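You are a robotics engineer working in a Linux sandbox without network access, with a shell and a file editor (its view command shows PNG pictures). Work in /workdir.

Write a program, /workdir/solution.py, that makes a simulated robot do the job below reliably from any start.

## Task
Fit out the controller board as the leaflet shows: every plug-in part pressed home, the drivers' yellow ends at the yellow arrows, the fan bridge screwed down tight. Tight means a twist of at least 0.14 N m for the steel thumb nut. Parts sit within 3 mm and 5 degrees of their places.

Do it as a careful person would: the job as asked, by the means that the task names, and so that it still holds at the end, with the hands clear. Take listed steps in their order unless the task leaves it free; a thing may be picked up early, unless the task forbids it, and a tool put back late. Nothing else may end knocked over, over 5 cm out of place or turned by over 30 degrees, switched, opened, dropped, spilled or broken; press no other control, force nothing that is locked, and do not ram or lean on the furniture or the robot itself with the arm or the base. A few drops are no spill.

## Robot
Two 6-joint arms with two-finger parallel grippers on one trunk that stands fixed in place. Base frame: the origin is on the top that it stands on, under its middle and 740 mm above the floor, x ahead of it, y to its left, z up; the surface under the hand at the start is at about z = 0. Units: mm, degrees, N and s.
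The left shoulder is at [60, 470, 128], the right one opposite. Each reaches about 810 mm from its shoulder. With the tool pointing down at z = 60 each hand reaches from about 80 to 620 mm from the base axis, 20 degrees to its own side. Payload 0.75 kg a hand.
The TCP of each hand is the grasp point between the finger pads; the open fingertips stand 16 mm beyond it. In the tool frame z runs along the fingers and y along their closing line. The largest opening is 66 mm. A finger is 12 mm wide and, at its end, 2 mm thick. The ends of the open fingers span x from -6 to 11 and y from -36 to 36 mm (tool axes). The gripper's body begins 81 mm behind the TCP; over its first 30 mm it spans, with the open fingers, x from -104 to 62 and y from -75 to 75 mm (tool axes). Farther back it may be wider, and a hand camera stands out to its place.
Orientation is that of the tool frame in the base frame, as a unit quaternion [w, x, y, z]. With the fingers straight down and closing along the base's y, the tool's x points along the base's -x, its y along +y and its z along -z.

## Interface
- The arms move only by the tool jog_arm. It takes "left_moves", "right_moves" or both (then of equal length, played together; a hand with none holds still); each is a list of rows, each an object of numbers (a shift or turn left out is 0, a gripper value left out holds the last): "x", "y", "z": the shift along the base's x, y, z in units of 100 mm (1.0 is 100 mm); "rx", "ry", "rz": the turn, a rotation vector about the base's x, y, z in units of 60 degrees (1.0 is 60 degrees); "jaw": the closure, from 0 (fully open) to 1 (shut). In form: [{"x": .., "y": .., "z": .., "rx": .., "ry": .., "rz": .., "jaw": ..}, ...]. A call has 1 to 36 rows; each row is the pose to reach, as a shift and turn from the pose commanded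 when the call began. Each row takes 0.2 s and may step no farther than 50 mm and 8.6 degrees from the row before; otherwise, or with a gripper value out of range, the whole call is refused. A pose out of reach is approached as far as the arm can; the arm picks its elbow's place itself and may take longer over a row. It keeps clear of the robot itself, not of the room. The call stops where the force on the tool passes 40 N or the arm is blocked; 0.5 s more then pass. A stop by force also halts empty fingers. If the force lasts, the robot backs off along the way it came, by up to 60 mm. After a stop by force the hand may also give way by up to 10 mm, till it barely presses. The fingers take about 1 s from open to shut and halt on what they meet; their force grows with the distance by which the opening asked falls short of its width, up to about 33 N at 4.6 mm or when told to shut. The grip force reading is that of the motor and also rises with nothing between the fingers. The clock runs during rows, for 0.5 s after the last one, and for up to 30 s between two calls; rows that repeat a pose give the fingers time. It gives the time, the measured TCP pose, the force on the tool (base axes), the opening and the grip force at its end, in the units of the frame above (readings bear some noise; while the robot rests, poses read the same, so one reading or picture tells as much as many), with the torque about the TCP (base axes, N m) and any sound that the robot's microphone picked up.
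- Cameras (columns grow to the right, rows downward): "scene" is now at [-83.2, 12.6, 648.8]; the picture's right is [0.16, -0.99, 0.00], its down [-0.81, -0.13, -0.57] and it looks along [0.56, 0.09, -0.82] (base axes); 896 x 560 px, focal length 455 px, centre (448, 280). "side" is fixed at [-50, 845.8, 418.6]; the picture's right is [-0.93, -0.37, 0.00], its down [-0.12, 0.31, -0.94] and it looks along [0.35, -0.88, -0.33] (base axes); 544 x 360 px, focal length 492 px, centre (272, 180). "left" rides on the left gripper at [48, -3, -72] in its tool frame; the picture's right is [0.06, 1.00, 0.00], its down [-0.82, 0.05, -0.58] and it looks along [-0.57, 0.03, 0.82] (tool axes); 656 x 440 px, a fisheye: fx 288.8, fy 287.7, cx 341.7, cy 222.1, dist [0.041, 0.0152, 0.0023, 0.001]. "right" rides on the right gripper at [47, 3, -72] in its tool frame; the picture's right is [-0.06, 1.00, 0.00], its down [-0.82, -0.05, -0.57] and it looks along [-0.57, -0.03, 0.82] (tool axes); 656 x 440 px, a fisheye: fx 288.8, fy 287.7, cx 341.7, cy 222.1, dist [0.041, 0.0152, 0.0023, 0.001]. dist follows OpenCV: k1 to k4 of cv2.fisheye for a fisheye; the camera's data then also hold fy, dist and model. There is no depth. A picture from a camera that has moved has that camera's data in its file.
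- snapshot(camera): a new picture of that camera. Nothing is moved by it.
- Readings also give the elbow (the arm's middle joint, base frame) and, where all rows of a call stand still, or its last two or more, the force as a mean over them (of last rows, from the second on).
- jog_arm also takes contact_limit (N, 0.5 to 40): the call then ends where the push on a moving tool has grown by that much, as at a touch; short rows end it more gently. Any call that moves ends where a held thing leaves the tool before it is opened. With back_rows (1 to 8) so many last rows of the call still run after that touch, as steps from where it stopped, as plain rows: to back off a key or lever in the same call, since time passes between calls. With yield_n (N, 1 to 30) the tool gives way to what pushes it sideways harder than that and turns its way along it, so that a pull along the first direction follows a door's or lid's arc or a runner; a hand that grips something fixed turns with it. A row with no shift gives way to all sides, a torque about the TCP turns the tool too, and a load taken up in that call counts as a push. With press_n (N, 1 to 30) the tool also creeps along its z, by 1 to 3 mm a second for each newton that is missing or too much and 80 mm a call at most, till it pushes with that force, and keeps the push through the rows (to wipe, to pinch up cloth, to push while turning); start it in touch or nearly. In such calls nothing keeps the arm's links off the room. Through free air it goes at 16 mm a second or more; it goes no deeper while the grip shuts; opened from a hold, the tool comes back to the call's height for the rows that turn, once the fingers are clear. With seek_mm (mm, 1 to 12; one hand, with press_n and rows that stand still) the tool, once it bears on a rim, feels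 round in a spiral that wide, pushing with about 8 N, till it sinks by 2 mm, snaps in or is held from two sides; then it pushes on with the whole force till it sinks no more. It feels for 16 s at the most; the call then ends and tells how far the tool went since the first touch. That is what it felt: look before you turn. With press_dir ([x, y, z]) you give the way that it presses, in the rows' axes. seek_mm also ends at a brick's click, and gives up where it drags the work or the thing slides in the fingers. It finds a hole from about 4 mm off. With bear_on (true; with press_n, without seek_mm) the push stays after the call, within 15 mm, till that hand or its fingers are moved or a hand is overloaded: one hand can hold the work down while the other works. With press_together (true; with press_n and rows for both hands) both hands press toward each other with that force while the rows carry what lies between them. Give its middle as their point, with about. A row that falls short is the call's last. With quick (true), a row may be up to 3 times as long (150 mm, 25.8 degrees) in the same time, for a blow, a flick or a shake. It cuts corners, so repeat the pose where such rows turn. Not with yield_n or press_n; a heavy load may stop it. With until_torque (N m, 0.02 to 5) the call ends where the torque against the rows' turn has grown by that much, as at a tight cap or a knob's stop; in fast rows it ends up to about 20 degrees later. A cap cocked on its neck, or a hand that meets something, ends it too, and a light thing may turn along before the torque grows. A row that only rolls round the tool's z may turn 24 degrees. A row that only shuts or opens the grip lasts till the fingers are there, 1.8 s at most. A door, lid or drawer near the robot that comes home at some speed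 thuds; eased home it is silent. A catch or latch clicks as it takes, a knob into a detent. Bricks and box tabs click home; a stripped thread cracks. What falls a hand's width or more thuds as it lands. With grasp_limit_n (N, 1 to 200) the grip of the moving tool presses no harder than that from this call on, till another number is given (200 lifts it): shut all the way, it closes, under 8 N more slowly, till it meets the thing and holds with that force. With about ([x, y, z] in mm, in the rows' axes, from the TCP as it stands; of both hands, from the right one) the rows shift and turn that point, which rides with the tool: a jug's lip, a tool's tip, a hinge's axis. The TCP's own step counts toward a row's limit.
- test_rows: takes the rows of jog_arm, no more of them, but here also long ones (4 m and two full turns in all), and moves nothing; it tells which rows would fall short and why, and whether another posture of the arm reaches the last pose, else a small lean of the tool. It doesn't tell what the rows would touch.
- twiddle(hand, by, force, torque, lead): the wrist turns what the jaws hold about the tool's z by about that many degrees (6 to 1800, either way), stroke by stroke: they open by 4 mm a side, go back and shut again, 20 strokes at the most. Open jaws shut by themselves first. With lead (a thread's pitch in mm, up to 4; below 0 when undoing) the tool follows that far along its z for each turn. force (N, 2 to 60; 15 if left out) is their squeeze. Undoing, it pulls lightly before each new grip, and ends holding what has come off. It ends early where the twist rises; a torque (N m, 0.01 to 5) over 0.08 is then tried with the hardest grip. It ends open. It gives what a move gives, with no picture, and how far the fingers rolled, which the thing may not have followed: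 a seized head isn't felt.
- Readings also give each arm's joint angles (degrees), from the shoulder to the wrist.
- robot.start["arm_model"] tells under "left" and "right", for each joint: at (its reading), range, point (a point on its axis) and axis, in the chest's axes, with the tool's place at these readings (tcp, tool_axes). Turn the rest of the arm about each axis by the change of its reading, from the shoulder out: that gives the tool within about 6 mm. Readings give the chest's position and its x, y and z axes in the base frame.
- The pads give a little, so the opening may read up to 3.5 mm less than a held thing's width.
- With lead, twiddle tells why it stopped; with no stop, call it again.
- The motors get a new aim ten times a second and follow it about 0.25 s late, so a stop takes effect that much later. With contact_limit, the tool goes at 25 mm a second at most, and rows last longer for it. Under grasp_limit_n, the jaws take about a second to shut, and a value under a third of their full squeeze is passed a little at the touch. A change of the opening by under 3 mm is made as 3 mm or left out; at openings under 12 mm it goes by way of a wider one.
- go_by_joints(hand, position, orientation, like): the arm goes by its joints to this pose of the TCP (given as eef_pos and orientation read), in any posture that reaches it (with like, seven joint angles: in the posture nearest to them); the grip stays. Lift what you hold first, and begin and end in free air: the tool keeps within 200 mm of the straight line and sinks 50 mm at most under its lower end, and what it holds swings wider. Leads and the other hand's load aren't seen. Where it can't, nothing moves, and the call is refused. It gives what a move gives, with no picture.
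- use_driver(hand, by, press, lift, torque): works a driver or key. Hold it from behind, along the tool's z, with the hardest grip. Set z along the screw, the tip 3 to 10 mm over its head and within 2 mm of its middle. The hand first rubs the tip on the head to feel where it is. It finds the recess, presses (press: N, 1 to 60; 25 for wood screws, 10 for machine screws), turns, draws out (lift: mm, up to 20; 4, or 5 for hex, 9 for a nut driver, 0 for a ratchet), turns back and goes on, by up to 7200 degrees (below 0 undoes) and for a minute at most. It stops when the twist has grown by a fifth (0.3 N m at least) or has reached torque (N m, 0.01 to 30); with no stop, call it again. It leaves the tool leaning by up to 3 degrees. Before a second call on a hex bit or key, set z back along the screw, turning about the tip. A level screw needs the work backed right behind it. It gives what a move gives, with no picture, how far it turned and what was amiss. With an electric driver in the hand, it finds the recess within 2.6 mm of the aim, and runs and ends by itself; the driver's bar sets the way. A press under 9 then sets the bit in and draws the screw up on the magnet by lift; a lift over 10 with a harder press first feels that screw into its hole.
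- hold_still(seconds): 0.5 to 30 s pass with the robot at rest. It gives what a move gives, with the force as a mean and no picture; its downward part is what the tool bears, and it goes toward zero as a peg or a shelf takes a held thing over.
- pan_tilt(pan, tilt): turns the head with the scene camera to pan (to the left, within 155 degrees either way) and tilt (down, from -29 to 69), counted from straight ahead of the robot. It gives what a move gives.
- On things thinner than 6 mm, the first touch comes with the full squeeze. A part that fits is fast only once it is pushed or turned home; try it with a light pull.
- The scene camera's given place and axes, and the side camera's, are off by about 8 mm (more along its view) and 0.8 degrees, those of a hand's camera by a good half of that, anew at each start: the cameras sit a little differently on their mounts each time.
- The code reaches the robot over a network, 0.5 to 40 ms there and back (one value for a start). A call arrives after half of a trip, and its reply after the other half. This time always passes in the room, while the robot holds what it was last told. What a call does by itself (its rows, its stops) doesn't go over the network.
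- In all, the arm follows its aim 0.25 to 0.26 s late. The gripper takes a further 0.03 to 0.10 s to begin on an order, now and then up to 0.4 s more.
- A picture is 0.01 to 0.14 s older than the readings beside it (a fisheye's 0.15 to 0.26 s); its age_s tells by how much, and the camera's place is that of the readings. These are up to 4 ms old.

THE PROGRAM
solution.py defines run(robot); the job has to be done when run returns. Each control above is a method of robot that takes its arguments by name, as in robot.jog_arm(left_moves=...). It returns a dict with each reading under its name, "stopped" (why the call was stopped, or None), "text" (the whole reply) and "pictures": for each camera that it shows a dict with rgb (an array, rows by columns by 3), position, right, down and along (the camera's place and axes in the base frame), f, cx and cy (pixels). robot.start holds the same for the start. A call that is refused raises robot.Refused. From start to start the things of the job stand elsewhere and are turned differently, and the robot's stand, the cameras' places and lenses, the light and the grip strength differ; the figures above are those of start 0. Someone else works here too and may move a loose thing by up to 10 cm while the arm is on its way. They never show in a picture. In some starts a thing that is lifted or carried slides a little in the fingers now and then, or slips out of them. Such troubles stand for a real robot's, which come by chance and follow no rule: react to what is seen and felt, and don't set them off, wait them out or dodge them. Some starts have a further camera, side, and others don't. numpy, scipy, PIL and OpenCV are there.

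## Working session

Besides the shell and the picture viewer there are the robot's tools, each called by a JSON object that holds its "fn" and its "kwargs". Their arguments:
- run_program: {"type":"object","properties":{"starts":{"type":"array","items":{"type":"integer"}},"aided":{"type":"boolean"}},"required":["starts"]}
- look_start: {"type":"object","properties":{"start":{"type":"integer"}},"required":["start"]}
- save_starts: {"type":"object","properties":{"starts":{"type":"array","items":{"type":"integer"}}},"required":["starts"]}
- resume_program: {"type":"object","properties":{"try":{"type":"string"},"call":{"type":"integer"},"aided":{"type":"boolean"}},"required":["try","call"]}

Start 0 reads:
t: 0.0
left_eef_pos: [287.8, 364.3, 330.2]
left_orientation: [-0.002, 0.001, 1.0, 0.002]
left_contact_force: [-0.3, 0.3, 0.0]
left_torque: [-0.03, 0.0, -0.02]
left_finger_gap: 66.0
left_gripper_force: 0.1
left_joint angles: [25.0, -17.1, 0.0, 88.1, -0.1, 109.3, 24.8]
left_elbow: [31.1, 483.2, 431.9]
right_eef_pos: [395.6, -470.2, 204.6]
right_orientation: [-0.005, 0.001, 1.0, -0.001]
right_contact_force: [0.3, 0.0, 0.3]
right_torque: [0.01, 0.02, 0.03]
right_finger_gap: 66.0
right_gripper_force: 0.0
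right_joint angles: [0.0, -3.9, 0.0, 99.1, -0.1, 85.5, 0.1]
right_elbow: [99.0, -470.1, 431.2]
chest position: [-0.0, -0.0, 128.0]
chest axes: [[1.0, 0.0, 0.0], [0.0, 1.0, 0.0], [0.0, 0.0, 1.0]]
head pan, tilt: [9.3, 55.2]
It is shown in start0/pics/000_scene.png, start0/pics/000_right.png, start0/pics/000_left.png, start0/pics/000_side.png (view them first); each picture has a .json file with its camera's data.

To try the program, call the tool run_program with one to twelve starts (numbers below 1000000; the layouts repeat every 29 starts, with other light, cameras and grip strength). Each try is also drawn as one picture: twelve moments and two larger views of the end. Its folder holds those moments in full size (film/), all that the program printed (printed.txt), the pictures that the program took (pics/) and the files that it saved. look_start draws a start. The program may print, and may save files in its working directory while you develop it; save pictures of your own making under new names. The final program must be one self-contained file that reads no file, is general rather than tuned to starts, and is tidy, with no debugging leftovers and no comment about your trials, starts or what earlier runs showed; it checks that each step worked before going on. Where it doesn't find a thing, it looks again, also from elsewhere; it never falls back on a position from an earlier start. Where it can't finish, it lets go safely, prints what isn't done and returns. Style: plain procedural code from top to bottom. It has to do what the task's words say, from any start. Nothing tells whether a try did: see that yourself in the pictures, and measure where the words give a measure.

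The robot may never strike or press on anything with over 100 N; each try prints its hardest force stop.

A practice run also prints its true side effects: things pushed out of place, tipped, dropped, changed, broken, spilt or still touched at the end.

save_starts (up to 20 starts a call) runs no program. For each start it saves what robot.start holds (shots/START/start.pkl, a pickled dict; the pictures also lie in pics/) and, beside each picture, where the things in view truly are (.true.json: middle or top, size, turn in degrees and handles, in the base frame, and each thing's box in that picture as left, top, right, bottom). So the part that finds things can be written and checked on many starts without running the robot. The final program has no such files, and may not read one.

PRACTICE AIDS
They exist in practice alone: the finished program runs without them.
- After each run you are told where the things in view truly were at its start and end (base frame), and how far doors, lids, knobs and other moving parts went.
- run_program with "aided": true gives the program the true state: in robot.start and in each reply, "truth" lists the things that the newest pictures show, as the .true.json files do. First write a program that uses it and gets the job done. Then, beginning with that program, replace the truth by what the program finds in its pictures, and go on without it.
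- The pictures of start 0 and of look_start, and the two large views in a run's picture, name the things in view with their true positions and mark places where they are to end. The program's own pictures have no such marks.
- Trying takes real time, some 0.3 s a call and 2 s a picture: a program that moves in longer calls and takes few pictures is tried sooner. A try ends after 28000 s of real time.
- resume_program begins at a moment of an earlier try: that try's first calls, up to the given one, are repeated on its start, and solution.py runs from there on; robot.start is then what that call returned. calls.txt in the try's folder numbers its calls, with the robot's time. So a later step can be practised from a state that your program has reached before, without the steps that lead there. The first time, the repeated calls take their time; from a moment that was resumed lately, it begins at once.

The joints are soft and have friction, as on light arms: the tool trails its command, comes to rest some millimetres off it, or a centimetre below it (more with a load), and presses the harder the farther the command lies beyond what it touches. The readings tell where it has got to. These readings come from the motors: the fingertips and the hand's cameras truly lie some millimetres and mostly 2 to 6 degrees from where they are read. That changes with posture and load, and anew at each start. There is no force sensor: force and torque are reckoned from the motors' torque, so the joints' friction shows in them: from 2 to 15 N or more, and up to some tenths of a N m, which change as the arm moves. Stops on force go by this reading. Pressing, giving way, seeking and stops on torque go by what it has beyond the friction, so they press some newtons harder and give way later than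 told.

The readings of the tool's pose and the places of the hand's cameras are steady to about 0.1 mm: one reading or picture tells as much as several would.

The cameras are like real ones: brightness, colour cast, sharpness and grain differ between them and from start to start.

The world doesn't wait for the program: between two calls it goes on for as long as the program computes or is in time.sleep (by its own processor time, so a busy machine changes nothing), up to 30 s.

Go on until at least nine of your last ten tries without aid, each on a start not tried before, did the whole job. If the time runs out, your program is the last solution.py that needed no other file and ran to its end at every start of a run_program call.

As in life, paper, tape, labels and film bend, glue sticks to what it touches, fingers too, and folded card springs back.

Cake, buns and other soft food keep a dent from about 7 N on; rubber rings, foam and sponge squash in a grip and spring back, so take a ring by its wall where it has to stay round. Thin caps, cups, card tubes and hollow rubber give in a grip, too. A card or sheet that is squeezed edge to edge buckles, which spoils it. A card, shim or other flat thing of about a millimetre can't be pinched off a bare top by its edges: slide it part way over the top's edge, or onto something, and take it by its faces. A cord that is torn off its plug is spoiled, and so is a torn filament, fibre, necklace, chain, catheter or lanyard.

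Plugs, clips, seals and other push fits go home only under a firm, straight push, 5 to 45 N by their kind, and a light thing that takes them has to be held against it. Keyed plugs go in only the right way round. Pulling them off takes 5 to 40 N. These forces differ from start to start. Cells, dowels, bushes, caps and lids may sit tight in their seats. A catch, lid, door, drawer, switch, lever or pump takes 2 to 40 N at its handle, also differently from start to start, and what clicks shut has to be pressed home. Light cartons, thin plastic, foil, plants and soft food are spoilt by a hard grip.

```bash
cd /workdir; ls -laR . | head -50; cat start0/pics/*.json; nproc; free -g; python3 -V; pip list 2>/dev/null
```

```text
.:
total 16
drwxr-xr-x  4 agent agent 4096 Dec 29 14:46 .
drwxr-xr-x 22 root  root  4096 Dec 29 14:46 ..
drwxr-xr-x  2 agent agent 4096 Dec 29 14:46 pics
drwxr-xr-x  3 agent agent 4096 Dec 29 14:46 start0

./pics:
total 8
drwxr-xr-x 2 agent agent 4096 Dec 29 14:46 .
drwxr-xr-x 4 agent agent 4096 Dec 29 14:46 ..

./start0:
total 12
drwxr-xr-x 3 agent agent 4096 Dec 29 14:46 .
drwxr-xr-x 4 agent agent 4096 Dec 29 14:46 ..
drwxr-xr-x 2 agent agent 4096 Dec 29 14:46 pics

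./start0/pics:
total 1816
drwxr-xr-x 2 agent agent   4096 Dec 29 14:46 .
drwxr-xr-x 3 agent agent   4096 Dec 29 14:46 ..
-rw-r--r-- 1 agent agent    267 Jan  1  1970 000_left.json
-rw-r--r-- 1 agent agent 465013 Jan  1  1970 000_left.png
-rw-r--r-- 1 agent agent    269 Jan  1  1970 000_right.json
-rw-r--r-- 1 agent agent 339854 Jan  1  1970 000_right.png
-rw-r--r-- 1 agent agent    194 Jan  1  1970 000_scene.json
-rw-r--r-- 1 agent agent 677178 Jan  1  1970 000_scene.png
-rw-r--r-- 1 agent agent    196 Jan  1  1970 000_side.json
-rw-r--r-- 1 agent agent 346090 Jan  1  1970 000_side.png
{"position": [240.0, 361.3, 401.3], "right": [-0.0577, 0.9983, 0.0046], "down": [0.8185, 0.0446, 0.5728], "along": [0.5717, 0.0368, -0.8197], "f": 288.8, "cx": 341.7, "cy": 222.1, "fy": 287.7, "dist": [0.041, 0.0152, 0.0023, 0.001], "model": "fisheye", "age_s": 0.21}{"position": [348.8, -467.3, 277.2], "right": [0.0619, 0.9981, -0.0023], "down": [0.8225, -0.0497, 0.5665], "along": [0.5653, -0.037, -0.824], "f": 288.8, "cx": 341.7, "cy": 222.1, "fy": 287.7, "dist": [0.041, 0.0152, 0.0023, 0.001], "model": "fisheye", "age_s": 0.194}{"position": [-83.2, 12.6, 648.8], "right": [0.1614, -0.9869, 0.0], "down": [-0.8105, -0.1326, -0.5706], "along": [0.5631, 0.0921, -0.8212], "f": 455.0, "cx": 448.0, "cy": 280.0, "age_s": 0.103}{"position": [-50.0, 845.8, 418.6], "right": [-0.9292, -0.3695, 0.0], "down": [-0.1216, 0.3058, -0.9443], "along": [0.3489, -0.8775, -0.3291], "f": 491.8, "cx": 272.0, "cy": 180.0, "age_s": 0.112}2
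               total        used        free      shared  buff/cache   available
Mem:               3           0           3           0           0           3
Swap:              0           0           0
Python 3.13.15
```

View /workdir/start0/pics/000_scene.png

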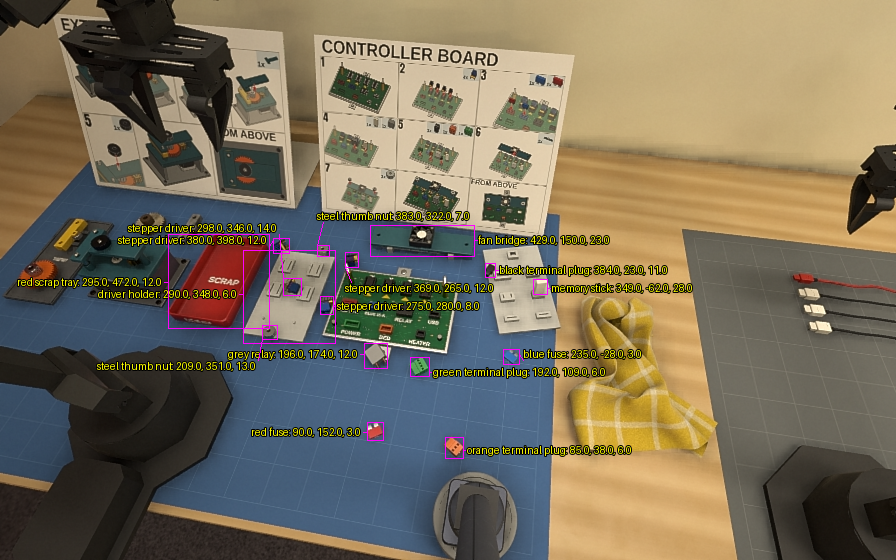

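View /workdir/start0/pics/000_right.png

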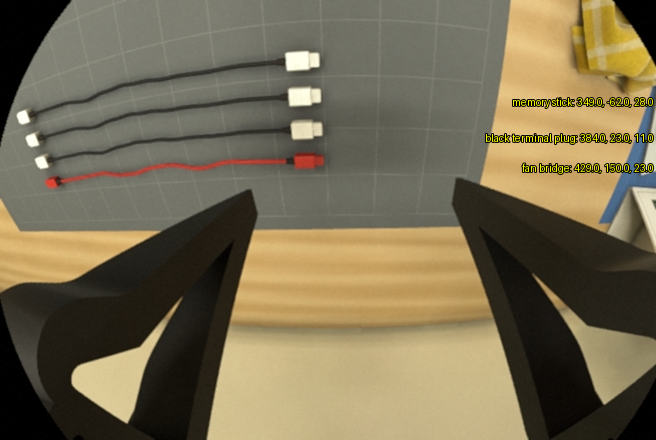

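View /workdir/start0/pics/000_left.png

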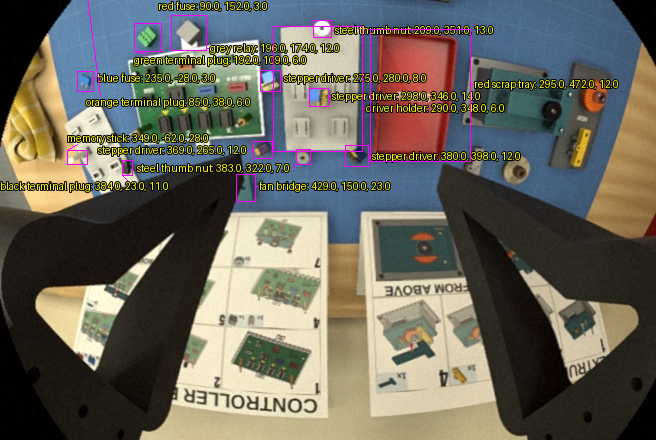

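View /workdir/start0/pics/000_side.png

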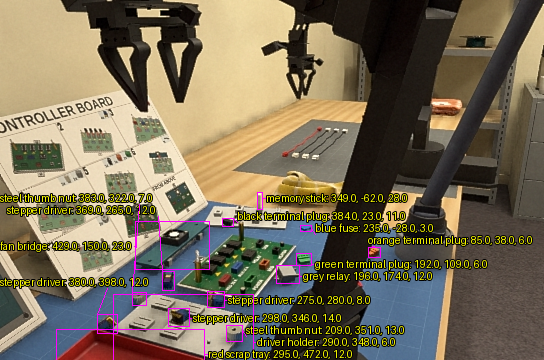

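{"fn": "save_starts", "kwargs": {"starts": [0,1,2,3,4,5,6,7,8,9,10,11,12,13,14,15,16,17,18,19]}}

```text
shots/0: start.pkl, pics/000_scene.true.json, pics/000_right.true.json, pics/000_left.true.json, pics/000_side.true.json
shots/1: start.pkl, pics/000_scene.true.json, pics/000_right.true.json, pics/000_left.true.json, pics/000_side.true.json
shots/2: start.pkl, pics/000_scene.true.json, pics/000_right.true.json, pics/000_left.true.json, pics/000_side.true.json
shots/3: start.pkl, pics/000_scene.true.json, pics/000_right.true.json, pics/000_left.true.json, pics/000_side.true.json
shots/4: start.pkl, pics/000_scene.true.json, pics/000_right.true.json, pics/000_left.true.json, pics/000_side.true.json
shots/5: start.pkl, pics/000_scene.true.json, pics/000_right.true.json, pics/000_left.true.json, pics/000_side.true.json
shots/6: start.pkl, pics/000_scene.true.json, pics/000_right.true.json, pics/000_left.true.json, pics/000_side.true.json
shots/7: start.pkl, pics/000_scene.true.json, pics/000_right.true.json, pics/000_left.true.json, pics/000_side.true.json
shots/8: start.pkl, pics/000_scene.true.json, pics/000_right.true.json, pics/000_left.true.json, pics/000_side.true.json
shots/9: start.pkl, pics/000_scene.true.json, pics/000_right.true.json, pics/000_left.true.json, pics/000_side.true.json
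shots/10: start.pkl, pics/000_scene.true.json, pics/000_right.true.json, pics/000_left.true.json, pics/000_side.true.json
shots/11: start.pkl, pics/000_scene.true.json, pics/000_right.true.json, pics/000_left.true.json, pics/000_side.true.json
shots/12: start.pkl, pics/000_scene.true.json, pics/000_right.true.json, pics/000_left.true.json, pics/000_side.true.json
shots/13: start.pkl, pics/000_scene.true.json, pics/000_right.true.json, pics/000_left.true.json, pics/000_side.true.json
shots/14: start.pkl, pics/000_scene.true.json, pics/000_right.true.json, pics/000_left.true.json, pics/000_side.true.json
shots/15: start.pkl, pics/000_scene.true.json, pics/000_right.true.json, pics/000_left.true.json, pics/000_side.true.json
shots/16: start.pkl, pics/000_scene.true.json, pics/000_right.true.json, pics/000_left.true.json, pics/000_side.true.json
shots/17: start.pkl, pics/000_scene.true.json, pics/000_right.true.json, pics/000_left.true.json, pics/000_side.true.json
shots/18: start.pkl, pics/000_scene.true.json, pics/000_right.true.json, pics/000_left.true.json, pics/000_side.true.json
shots/19: start.pkl, pics/000_scene.true.json, pics/000_right.true.json, pics/000_left.true.json, pics/000_side.true.json
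```

```bash
cd /workdir; ls -R shots | head -40; python3 -c "
import numpy, scipy, cv2, PIL
print(numpy.__version__, scipy.__version__, cv2.__version__, PIL.__version__)
import pkgutil
print(sorted(m.name for m in pkgutil.iter_modules() if 'site-packages' in str(m.module_finder)))
"; which gcc g++ cc clang; lscpu | head -30
```

```text
shots:
0
1
10
11
12
13
14
15
16
17
18
19
2
3
4
5
6
7
8
9

shots/0:
pics
start.pkl

shots/0/pics:
000_left.json
000_left.png
000_left.true.json
000_right.json
000_right.png
000_right.true.json
000_scene.json
000_scene.png
000_scene.true.json
000_side.json
000_side.png
000_side.true.json

2.3.5 1.16.1 4.12.0 12.3.0
['OpenGL', 'PIL', 'absl', 'etils', 'fsspec', 'glfw', 'importlib_resources', 'mujoco', 'numpy', 'scipy', 'typing_extensions', 'zipp']which: no gcc in (/usr/local/sbin:/usr/local/bin:/usr/sbin:/usr/bin:/sbin:/bin)
which: no g++ in (/usr/local/sbin:/usr/local/bin:/usr/sbin:/usr/bin:/sbin:/bin)
which: no cc in (/usr/local/sbin:/usr/local/bin:/usr/sbin:/usr/bin:/sbin:/bin)
which: no clang in (/usr/local/sbin:/usr/local/bin:/usr/sbin:/usr/bin:/sbin:/bin)
bash: lscpu: command not found
```

{"fn": "save_starts", "kwargs": {"starts": [20,21,22,23,24,25,26,27,28,29,30,31,32,33,34,35,36,37,38,39]}}

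```text
shots/20: start.pkl, pics/000_scene.true.json, pics/000_right.true.json, pics/000_left.true.json, pics/000_side.true.json
shots/21: start.pkl, pics/000_scene.true.json, pics/000_right.true.json, pics/000_left.true.json, pics/000_side.true.json
shots/22: start.pkl, pics/000_scene.true.json, pics/000_right.true.json, pics/000_left.true.json, pics/000_side.true.json
shots/23: start.pkl, pics/000_scene.true.json, pics/000_right.true.json, pics/000_left.true.json, pics/000_side.true.json
shots/24: start.pkl, pics/000_scene.true.json, pics/000_right.true.json, pics/000_left.true.json, pics/000_side.true.json
shots/25: start.pkl, pics/000_scene.true.json, pics/000_right.true.json, pics/000_left.true.json, pics/000_side.true.json
shots/26: start.pkl, pics/000_scene.true.json, pics/000_right.true.json, pics/000_left.true.json, pics/000_side.true.json
shots/27: start.pkl, pics/000_scene.true.json, pics/000_right.true.json, pics/000_left.true.json, pics/000_side.true.json
shots/28: start.pkl, pics/000_scene.true.json, pics/000_right.true.json, pics/000_left.true.json, pics/000_side.true.json
shots/29: start.pkl, pics/000_scene.true.json, pics/000_right.true.json, pics/000_left.true.json, pics/000_side.true.json
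shots/30: start.pkl, pics/000_scene.true.json, pics/000_right.true.json, pics/000_left.true.json, pics/000_side.true.json
shots/31: start.pkl, pics/000_scene.true.json, pics/000_right.true.json, pics/000_left.true.json, pics/000_side.true.json
shots/32: start.pkl, pics/000_scene.true.json, pics/000_right.true.json, pics/000_left.true.json, pics/000_side.true.json
shots/33: start.pkl, pics/000_scene.true.json, pics/000_right.true.json, pics/000_left.true.json, pics/000_side.true.json
shots/34: start.pkl, pics/000_scene.true.json, pics/000_right.true.json, pics/000_left.true.json, pics/000_side.true.json
shots/35: start.pkl, pics/000_scene.true.json, pics/000_right.true.json, pics/000_left.true.json, pics/000_side.true.json
shots/36: start.pkl, pics/000_scene.true.json, pics/000_right.true.json, pics/000_left.true.json, pics/000_side.true.json
shots/37: start.pkl, pics/000_scene.true.json, pics/000_right.true.json, pics/000_left.true.json, pics/000_side.true.json
shots/38: start.pkl, pics/000_scene.true.json, pics/000_right.true.json, pics/000_left.true.json, pics/000_side.true.json
shots/39: start.pkl, pics/000_scene.true.json, pics/000_right.true.json, pics/000_left.true.json, pics/000_side.true.json
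```

```bash
cd /workdir; cat shots/0/pics/000_scene.true.json; echo; python3 -c "
import pickle
d=pickle.load(open('shots/0/start.pkl','rb'))
for k,v in d.items():
    if k=='pictures':
        for c,p in v.items(): print(c,{a:(b if a!='rgb' else b.shape) for a,b in p.items()})
    else: print(k,repr(v))
"
```

```text
{"time_s": 0.0, "things": [{"name": "fan bridge", "centre": [429.0, 150.0, 23.0], "size": [184.0, 44.0, 21.0], "yaw": -89.0, "tilt": 0, "foot_top_z": [12.0, 33.0], "box": [370, 225, 474, 256]}, {"name": "stepper driver", "centre": [298.0, 346.0, 14.0], "size": [15.0, 20.0, 23.0], "yaw": -98.0, "tilt": 96, "foot_top_z": [5.0, 22.0], "box": [283, 278, 301, 295]}, {"name": "stepper driver", "centre": [275.0, 280.0, 8.0], "size": [15.0, 20.0, 23.0], "yaw": -161.0, "tilt": 96, "foot_top_z": [-1.0, 16.0], "box": [320, 296, 333, 314]}, {"name": "stepper driver", "centre": [380.0, 398.0, 12.0], "size": [15.0, 20.0, 23.0], "yaw": 53.0, "tilt": 96, "foot_top_z": [-1.0, 24.0], "box": [273, 238, 289, 253]}, {"name": "stepper driver", "centre": [369.0, 265.0, 12.0], "size": [15.0, 20.0, 23.0], "yaw": -160.0, "tilt": 180, "foot_top_z": [0.0, 23.0], "box": [345, 252, 358, 267]}, {"name": "red fuse", "centre": [90.0, 152.0, 3.0], "size": [19.0, 5.0, 19.0], "yaw": -57.0, "tilt": 90, "foot_top_z": [0.0, 5.0], "box": [367, 422, 383, 440]}, {"name": "blue fuse", "centre": [235.0, -28.0, 3.0], "size": [19.0, 5.0, 19.0], "yaw": -123.0, "tilt": 90, "foot_top_z": [0.0, 5.0], "box": [503, 349, 519, 364]}, {"name": "grey relay", "centre": [196.0, 174.0, 12.0], "size": [23.0, 16.0, 33.0], "yaw": 133.0, "tilt": 82, "foot_top_z": [-1.0, 25.0], "box": [364, 343, 387, 368]}, {"name": "memory stick", "centre": [349.0, -62.0, 28.0], "size": [17.0, 8.0, 43.0], "yaw": -74.0, "tilt": 0, "foot_top_z":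 [7.0, 50.0], "box": [533, 279, 547, 294]}, {"name": "green terminal plug", "centre": [192.0, 109.0, 6.0], "size": [20.0, 12.0, 22.0], "yaw": 38.0, "tilt": 90, "foot_top_z": [0.0, 12.0], "box": [410, 357, 429, 376]}, {"name": "orange terminal plug", "centre": [85.0, 38.0, 6.0], "size": [15.0, 12.0, 22.0], "yaw": -32.0, "tilt": 90, "foot_top_z": [0.0, 12.0], "box": [445, 437, 463, 458]}, {"name": "black terminal plug", "centre": [384.0, 23.0, 11.0], "size": [10.0, 12.0, 22.0], "yaw": 121.0, "tilt": 90, "foot_top_z": [6.0, 16.0], "box": [485, 263, 495, 277]}, {"name": "steel thumb nut", "centre": [209.0, 351.0, 13.0], "size": [20.0, 20.0, 13.0], "yaw": -161.0, "tilt": 0, "foot_top_z": [6.0, 19.0], "box": [262, 325, 277, 339]}, {"name": "steel thumb nut", "centre": [383.0, 322.0, 7.0], "size": [20.0, 20.0, 13.0], "yaw": -32.0, "tilt": 9, "foot_top_z": [-1.0, 16.0], "box": [317, 245, 329, 256]}, {"name": "driver holder", "centre": [290.0, 348.0, 6.0], "size": [100.0, 170.0, 12.0], "yaw": -90.0, "tilt": 0, "foot_top_z": [0.0, 12.0], "box": [243, 250, 335, 343]}, {"name": "red scrap tray", "centre": [295.0, 472.0, 12.0], "size": [100.0, 170.0, 24.0], "yaw": -90.0, "tilt": 0, "foot_top_z": [0.0, 24.0], "box": [168, 234, 269, 328]}]}
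stopped None
text 't: 0.0\nleft_eef_pos: [287.8, 364.3, 330.2]\nleft_orientation: [-0.002, 0.001, 1.0, 0.002]\nleft_contact_force: [-0.3, 0.3, 0.0]\nleft_torque: [-0.03, 0.0, -0.02]\nleft_finger_gap: 66.0\nleft_gripper_force: 0.1\nleft_joint angles: [25.0, -17.1, 0.0, 88.1, -0.1, 109.3, 24.8]\nleft_elbow: [31.1, 483.2, 431.9]\nright_eef_pos: [395.6, -470.2, 204.6]\nright_orientation: [-0.005, 0.001, 1.0, -0.001]\nright_contact_force: [0.3, 0.0, 0.3]\nright_torque: [0.01, 0.02, 0.03]\nright_finger_gap: 66.0\nright_gripper_force: 0.0\nright_joint angles: [0.0, -3.9, 0.0, 99.1, -0.1, 85.5, 0.1]\nright_elbow: [99.0, -470.1, 431.2]\nchest position: [-0.0, -0.0, 128.0]\nchest axes: [[1.0, 0.0, 0.0], [0.0, 1.0, 0.0], [0.0, 0.0, 1.0]]\nhead pan, tilt: [9.3, 55.2]'
t 0.0
left_eef_pos [287.8, 364.3, 330.2]
left_orientation [-0.002, 0.001, 1.0, 0.002]
left_contact_force [-0.3, 0.3, 0.0]
left_torque [-0.03, 0.0, -0.02]
left_finger_gap 66.0
left_gripper_force 0.1
left_joint angles [25.0, -17.1, 0.0, 88.1, -0.1, 109.3, 24.8]
left_elbow [31.1, 483.2, 431.9]
right_eef_pos [395.6, -470.2, 204.6]
right_orientation [-0.005, 0.001, 1.0, -0.001]
right_contact_force [0.3, 0.0, 0.3]
right_torque [0.01, 0.02, 0.03]
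right_finger_gap 66.0
right_gripper_force 0.0
right_joint angles [0.0, -3.9, 0.0, 99.1, -0.1, 85.5, 0.1]
right_elbow [99.0, -470.1, 431.2]
chest position [-0.0, -0.0, 128.0]
chest axes [[1.0, 0.0, 0.0], [0.0, 1.0, 0.0], [0.0, 0.0, 1.0]]
head pan, tilt [9.3, 55.2]
scene {'position': array([-83.2,  12.6, 648.8]), 'right': array([ 0.1614, -0.9869,  0.    ]), 'down': array([-0.8105, -0.1326, -0.5706]), 'along': array([ 0.5631,  0.0921, -0.8212]), 'f': 455.0, 'cx': 448.0, 'cy': 280.0, 'age_s': 0.103, 'rgb': (560, 896, 3)}
right {'position': array([ 348.8, -467.3,  277.2]), 'right': array([ 0.0619,  0.9981, -0.0023]), 'down': array([ 0.8225, -0.0497,  0.5665]), 'along': array([ 0.5653, -0.037 , -0.824 ]), 'f': 288.8, 'cx': 341.7, 'cy': 222.1, 'fy': 287.7, 'dist': array([0.041 , 0.0152, 0.0023, 0.001 ]), 'model': 'fisheye', 'age_s': 0.194, 'rgb': (440, 656, 3)}
left {'position': array([240. , 361.3, 401.3]), 'right': array([-0.0577,  0.9983,  0.0046]), 'down': array([0.8185, 0.0446, 0.5728]), 'along': array([ 0.5717,  0.0368, -0.8197]), 'f': 288.8, 'cx': 341.7, 'cy': 222.1, 'fy': 287.7, 'dist': array([0.041 , 0.0152, 0.0023, 0.001 ]), 'model': 'fisheye', 'age_s': 0.21, 'rgb': (440, 656, 3)}
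side {'position': array([-50. , 845.8, 418.6]), 'right': array([-0.9292, -0.3695,  0.    ]), 'down': array([-0.1216,  0.3058, -0.9443]), 'along': array([ 0.3489, -0.8775, -0.3291]), 'f': 491.8, 'cx': 272.0, 'cy': 180.0, 'age_s': 0.112, 'rgb': (360, 544, 3)}
arm_model {'left': {'at': [25.03, -17.13, 0.01, 88.15, -0.14, 109.29, 24.82], 'range': [[-175.0, 175.0], [-104.0, 70.0], [0.0, 0.0], [2.0, 178.0], [-175.0, 175.0], [-105.0, 126.0], [-175.0, 175.0]], 'point': [[60.0, 470.0, -48.0], [60.0, 470.0, 0.0], [60.0, 470.0, 0.0], [31.5, 483.3, 304.3], [202.9, 403.3, 369.3], [288.5, 363.3, 401.8], [288.1, 363.7, 297.1]], 'axis': [[0.0, 0.0, -1.0], [0.4232, 0.9061, 0.0], [0.0, 0.0, 0.0], [0.4232, 0.9061, 0.0], [-0.8568, 0.4001, -0.3253], [0.4224, 0.9064, 0.0023], [0.004, -0.0043, 1.0]], 'slides': [False, False, False, False, False, False, False], 'tcp': [287.8, 364.1, 202.1], 'tool_axes': [[-1.0, 0.0022, 0.0032], [0.0022, 1.0, 0.0043], [-0.0032, 0.0043, -1.0]]}, 'right': {'at': [0.04, -3.9, 0.0, 99.09, -0.11, 85.46, 0.14], 'range': [[-175.0, 175.0], [-104.0, 70.0], [0.0, 0.0], [2.0, 178.0], [-175.0, 175.0], [-105.0, 126.0], [-175.0, 175.0]], 'point': [[60.0, -470.0, -48.0], [60.0, -470.0, 0.0], [60.0, -470.0, 0.0], [99.0, -470.0, 303.4], [298.2, -469.8, 285.3], [397.8, -469.7, 276.3], [396.6, -470.0, 171.6]], 'axis': [[0.0, 0.0, 1.0], [-0.0007, 1.0, 0.0], [0.0, 0.0, 0.0], [-0.0007, 1.0, 0.0], [0.9959, 0.0007, -0.0903], [-0.0009, 1.0, -0.002], [-0.0113, -0.002, -0.9999]], 'slides': [False, False, False, False, False, False, False], 'tcp': [395.6, -470.1, 76.6], 'tool_axes': [[-0.9999, 0.0024, 0.0105], [0.0024, 1.0, -0.002], [-0.0105, -0.002, -0.9999]]}}
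```

View /workdir/shots/0/pics/000_scene.png

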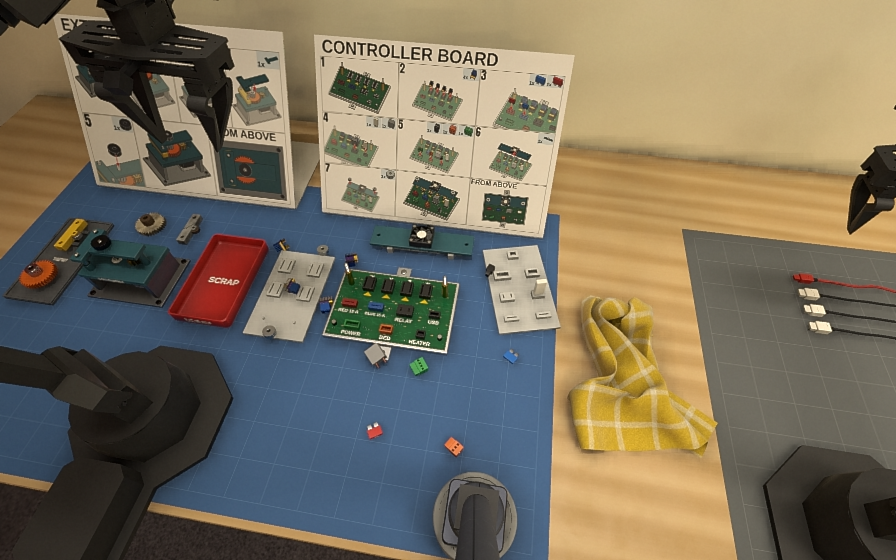

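```bash
cd /workdir; mkdir -p v; cat > mont.py <<'E'
import sys,cv2,numpy as np
def mont(files,cols,out,scale=1.0):
    ims=[cv2.imread(f) if isinstance(f,str) else f for f in files]
    ims=[cv2.resize(i,None,fx=scale,fy=scale,interpolation=cv2.INTER_CUBIC if scale>1 else cv2.INTER_AREA) for i in ims]
    h=max(i.shape[0] for i in ims);w=max(i.shape[1] for i in ims)
    rows=(len(ims)+cols-1)//cols
    o=np.zeros((rows*h,cols*w,3),np.uint8)
    for k,i in enumerate(ims):
        o[k//cols*h:k//cols*h+i.shape[0],k%cols*w:k%cols*w+i.shape[1]]=i
    cv2.imwrite(out,o)
if __name__=='__main__':
    mont(sys.argv[4:],int(sys.argv[2]),sys.argv[1],float(sys.argv[3]))
E
python3 mont.py v/m1.png 2 1 shots/{1,2,3,4}/pics/000_scene.png
python3 - <<'E'
import json
for s in range(0,8):
    print('---',s)
    seen={}
    for c in ['scene']:
        d=json.load(open(f'shots/{s}/pics/000_{c}.true.json'))
        for t in d['things']:
            print(t['name'],t['centre'],t['size'],t['yaw'],t['tilt'],t['foot_top_z'], {k:v for k,v in t.items() if k not in ('name','centre','size','yaw','tilt','foot_top_z','box')})
E
```

```text
--- 0
fan bridge [429.0, 150.0, 23.0] [184.0, 44.0, 21.0] -89.0 0 [12.0, 33.0] {}
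stepper driver [298.0, 346.0, 14.0] [15.0, 20.0, 23.0] -98.0 96 [5.0, 22.0] {}
stepper driver [275.0, 280.0, 8.0] [15.0, 20.0, 23.0] -161.0 96 [-1.0, 16.0] {}
stepper driver [380.0, 398.0, 12.0] [15.0, 20.0, 23.0] 53.0 96 [-1.0, 24.0] {}
stepper driver [369.0, 265.0, 12.0] [15.0, 20.0, 23.0] -160.0 180 [0.0, 23.0] {}
red fuse [90.0, 152.0, 3.0] [19.0, 5.0, 19.0] -57.0 90 [0.0, 5.0] {}
blue fuse [235.0, -28.0, 3.0] [19.0, 5.0, 19.0] -123.0 90 [0.0, 5.0] {}
grey relay [196.0, 174.0, 12.0] [23.0, 16.0, 33.0] 133.0 82 [-1.0, 25.0] {}
memory stick [349.0, -62.0, 28.0] [17.0, 8.0, 43.0] -74.0 0 [7.0, 50.0] {}
green terminal plug [192.0, 109.0, 6.0] [20.0, 12.0, 22.0] 38.0 90 [0.0, 12.0] {}
orange terminal plug [85.0, 38.0, 6.0] [15.0, 12.0, 22.0] -32.0 90 [0.0, 12.0] {}
black terminal plug [384.0, 23.0, 11.0] [10.0, 12.0, 22.0] 121.0 90 [6.0, 16.0] {}
steel thumb nut [209.0, 351.0, 13.0] [20.0, 20.0, 13.0] -161.0 0 [6.0, 19.0] {}
steel thumb nut [383.0, 322.0, 7.0] [20.0, 20.0, 13.0] -32.0 9 [-1.0, 16.0] {}
driver holder [290.0, 348.0, 6.0] [100.0, 170.0, 12.0] -90.0 0 [0.0, 12.0] {}
red scrap tray [295.0, 472.0, 12.0] [100.0, 170.0, 24.0] -90.0 0 [0.0, 24.0] {}
--- 1
fan bridge [422.0, 173.0, 23.0] [184.0, 44.0, 21.0] 85.0 0 [12.0, 33.0] {}
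stepper driver [316.0, 340.0, 14.0] [15.0, 20.0, 23.0] -158.0 96 [5.0, 22.0] {}
stepper driver [97.0, 223.0, 12.0] [15.0, 20.0, 23.0] 127.0 180 [0.0, 23.0] {}
stepper driver [395.0, 363.0, 12.0] [15.0, 20.0, 23.0] -7.0 180 [0.0, 23.0] {}
stepper driver [344.0, 292.0, 12.0] [15.0, 20.0, 23.0] -91.0 105 [-1.0, 25.0] {}
red fuse [423.0, 31.0, 3.0] [19.0, 5.0, 19.0] -165.0 90 [0.0, 5.0] {}
blue fuse [164.0, 169.0, 3.0] [19.0, 5.0, 19.0] 81.0 90 [0.0, 5.0] {}
grey relay [408.0, -65.0, 8.0] [23.0, 16.0, 33.0] -76.0 90 [0.0, 16.0] {}
memory stick [268.0, -34.0, 28.0] [17.0, 8.0, 43.0] -90.0 0 [7.0, 50.0] {}
green terminal plug [312.0, 56.0, 6.0] [20.0, 12.0, 22.0] -74.0 90 [0.0, 12.0] {}
orange terminal plug [244.0, 20.0, 12.0] [15.0, 12.0, 22.0] -7.0 90 [6.0, 18.0] {}
black terminal plug [368.0, 23.0, 11.0] [10.0, 12.0, 22.0] -94.0 90 [6.0, 16.0] {}
steel thumb nut [476.0, 336.0, 7.0] [20.0, 20.0, 13.0] -36.0 0 [0.0, 13.0] {}
steel thumb nut [277.0, 300.0, 13.0] [20.0, 20.0, 13.0] 25.0 0 [6.0, 19.0] {}
red scrap tray [295.0, 472.0, 12.0] [100.0, 170.0, 24.0] -90.0 0 [0.0, 24.0] {}
driver holder [290.0, 348.0, 6.0] [100.0, 170.0, 12.0] -90.0 0 [0.0, 12.0] {}
--- 2
fan bridge [421.0, 161.0, 23.0] [184.0, 44.0, 21.0] -90.0 0 [12.0, 33.0] {}
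stepper driver [240.0, 371.0, 18.0] [15.0, 20.0, 23.0] -91.0 0 [6.0, 29.0] {}
stepper driver [239.0, 319.0, 18.0] [15.0, 20.0, 23.0] -91.0 0 [6.0, 29.0] {}
stepper driver [290.0, 370.0, 18.0] [15.0, 20.0, 23.0] -91.0 0 [6.0, 29.0] {}
stepper driver [333.0, 351.0, 10.0] [15.0, 20.0, 23.0] -1.0 76 [-1.0, 22.0] {}
red fuse [120.0, 204.0, 3.0] [19.0, 5.0, 19.0] 81.0 90 [0.0, 5.0] {}
blue fuse [362.0, 110.0, 3.0] [19.0, 5.0, 19.0] 84.0 90 [0.0, 5.0] {}
grey relay [445.0, 7.0, 8.0] [23.0, 16.0, 33.0] 161.0 90 [0.0, 16.0] {}
memory stick [208.0, -58.0, 28.0] [17.0, 8.0, 43.0] -77.0 0 [7.0, 50.0] {}
green terminal plug [337.0, 19.0, 6.0] [20.0, 12.0, 22.0] -109.0 90 [0.0, 12.0] {}
orange terminal plug [183.0, -29.0, 12.0] [15.0, 12.0, 22.0] 147.0 90 [6.0, 18.0] {}
black terminal plug [333.0, 59.0, 5.0] [10.0, 12.0, 22.0] 140.0 90 [0.0, 10.0] {}
steel thumb nut [361.0, 253.0, 7.0] [20.0, 20.0, 13.0] 51.0 0 [0.0, 13.0] {}
steel thumb nut [403.0, 301.0, 7.0] [20.0, 20.0, 13.0] 65.0 0 [0.0, 13.0] {}
driver holder [240.0, 345.0, 6.0] [100.0, 170.0, 12.0] -91.0 0 [0.0, 12.0] {}
black thumb nut [280.0, 630.0, 94.0] [26.0, 26.0, 13.0] -90.0 0 [88.0, 101.0] {}
--- 3
fan bridge [443.0, 157.0, 23.0] [184.0, 44.0, 21.0] -82.0 0 [12.0, 33.0] {}
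stepper driver [290.0, 374.0, 18.0] [15.0, 20.0, 23.0] -90.0 0 [6.0, 29.0] {}
stepper driver [299.0, 289.0, 10.0] [15.0, 20.0, 23.0] -99.0 104 [-3.0, 24.0] {}
stepper driver [340.0, 374.0, 18.0] [15.0, 20.0, 23.0] -90.0 0 [6.0, 29.0] {}
stepper driver [486.0, 304.0, 12.0] [15.0, 20.0, 23.0] -42.0 180 [0.0, 23.0] {}
red fuse [366.0, 197.0, 3.0] [19.0, 5.0, 19.0] 78.0 90 [0.0, 5.0] {}
blue fuse [243.0, -64.0, 5.0] [19.0, 5.0, 19.0] 21.0 106 [0.0, 10.0] {}
grey relay [167.0, 233.0, 8.0] [23.0, 16.0, 33.0] -173.0 90 [0.0, 16.0] {}
memory stick [169.0, -55.0, 28.0] [17.0, 8.0, 43.0] -74.0 0 [7.0, 50.0] {}
green terminal plug [97.0, -21.0, 12.0] [20.0, 12.0, 22.0] 92.0 90 [6.0, 18.0] {}
orange terminal plug [217.0, -17.0, 12.0] [15.0, 12.0, 22.0] -175.0 90 [6.0, 18.0] {}
black terminal plug [246.0, 36.0, 11.0] [10.0, 12.0, 22.0] -77.0 90 [6.0, 16.0] {}
steel thumb nut [369.0, 240.0, 7.0] [20.0, 20.0, 13.0] 40.0 0 [0.0, 13.0] {}
steel thumb nut [89.0, 272.0, 7.0] [20.0, 20.0, 13.0] 99.0 0 [0.0, 13.0] {}
driver holder [290.0, 348.0, 6.0] [100.0, 170.0, 12.0] -90.0 0 [0.0, 12.0] {}
red scrap tray [295.0, 472.0, 12.0] [100.0, 170.0, 24.0] -90.0 0 [0.0, 24.0] {}
--- 4
fan bridge [399.0, 69.0, 19.0] [184.0, 44.0, 21.0] 99.0 5 [0.0, 38.0] {}
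stepper driver [300.0, 348.0, 14.0] [15.0, 20.0, 23.0] -92.0 96 [5.0, 22.0] {}
stepper driver [247.0, 300.0, 14.0] [15.0, 20.0, 23.0] 170.0 96 [5.0, 22.0] {}
stepper driver [381.0, 362.0, 12.0] [15.0, 20.0, 23.0] -22.0 127 [-1.0, 25.0] {}
stepper driver [419.0, 312.0, 12.0] [15.0, 20.0, 23.0] 87.0 180 [0.0, 23.0] {}
red fuse [146.0, 330.0, 3.0] [19.0, 5.0, 19.0] 146.0 90 [0.0, 5.0] {}
blue fuse [182.0, 218.0, 3.0] [19.0, 5.0, 19.0] 121.0 90 [0.0, 5.0] {}
grey relay [223.0, 51.0, 9.0] [23.0, 16.0, 33.0] 179.0 93 [0.0, 17.0] {}
memory stick [268.0, -34.0, 28.0] [17.0, 8.0, 43.0] -90.0 0 [7.0, 50.0] {}
green terminal plug [318.0, 56.0, 7.0] [20.0, 12.0, 22.0] 9.0 66 [-3.0, 17.0] {}
orange terminal plug [300.0, -65.0, 10.0] [15.0, 12.0, 22.0] 28.0 98 [0.0, 19.0] {}
black terminal plug [414.0, -52.0, 5.0] [10.0, 12.0, 22.0] 13.0 90 [0.0, 10.0] {}
steel thumb nut [74.0, 254.0, 7.0] [20.0, 20.0, 13.0] -135.0 0 [0.0, 13.0] {}
steel thumb nut [124.0, 125.0, 7.0] [20.0, 20.0, 13.0] 44.0 0 [0.0, 13.0] {}
black thumb nut [280.0, 630.0, 94.0] [26.0, 26.0, 13.0] -90.0 0 [88.0, 101.0] {}Traceback (most recent call last):
  File "<stdin>", line 8, in <module>
KeyError: 'size'
```

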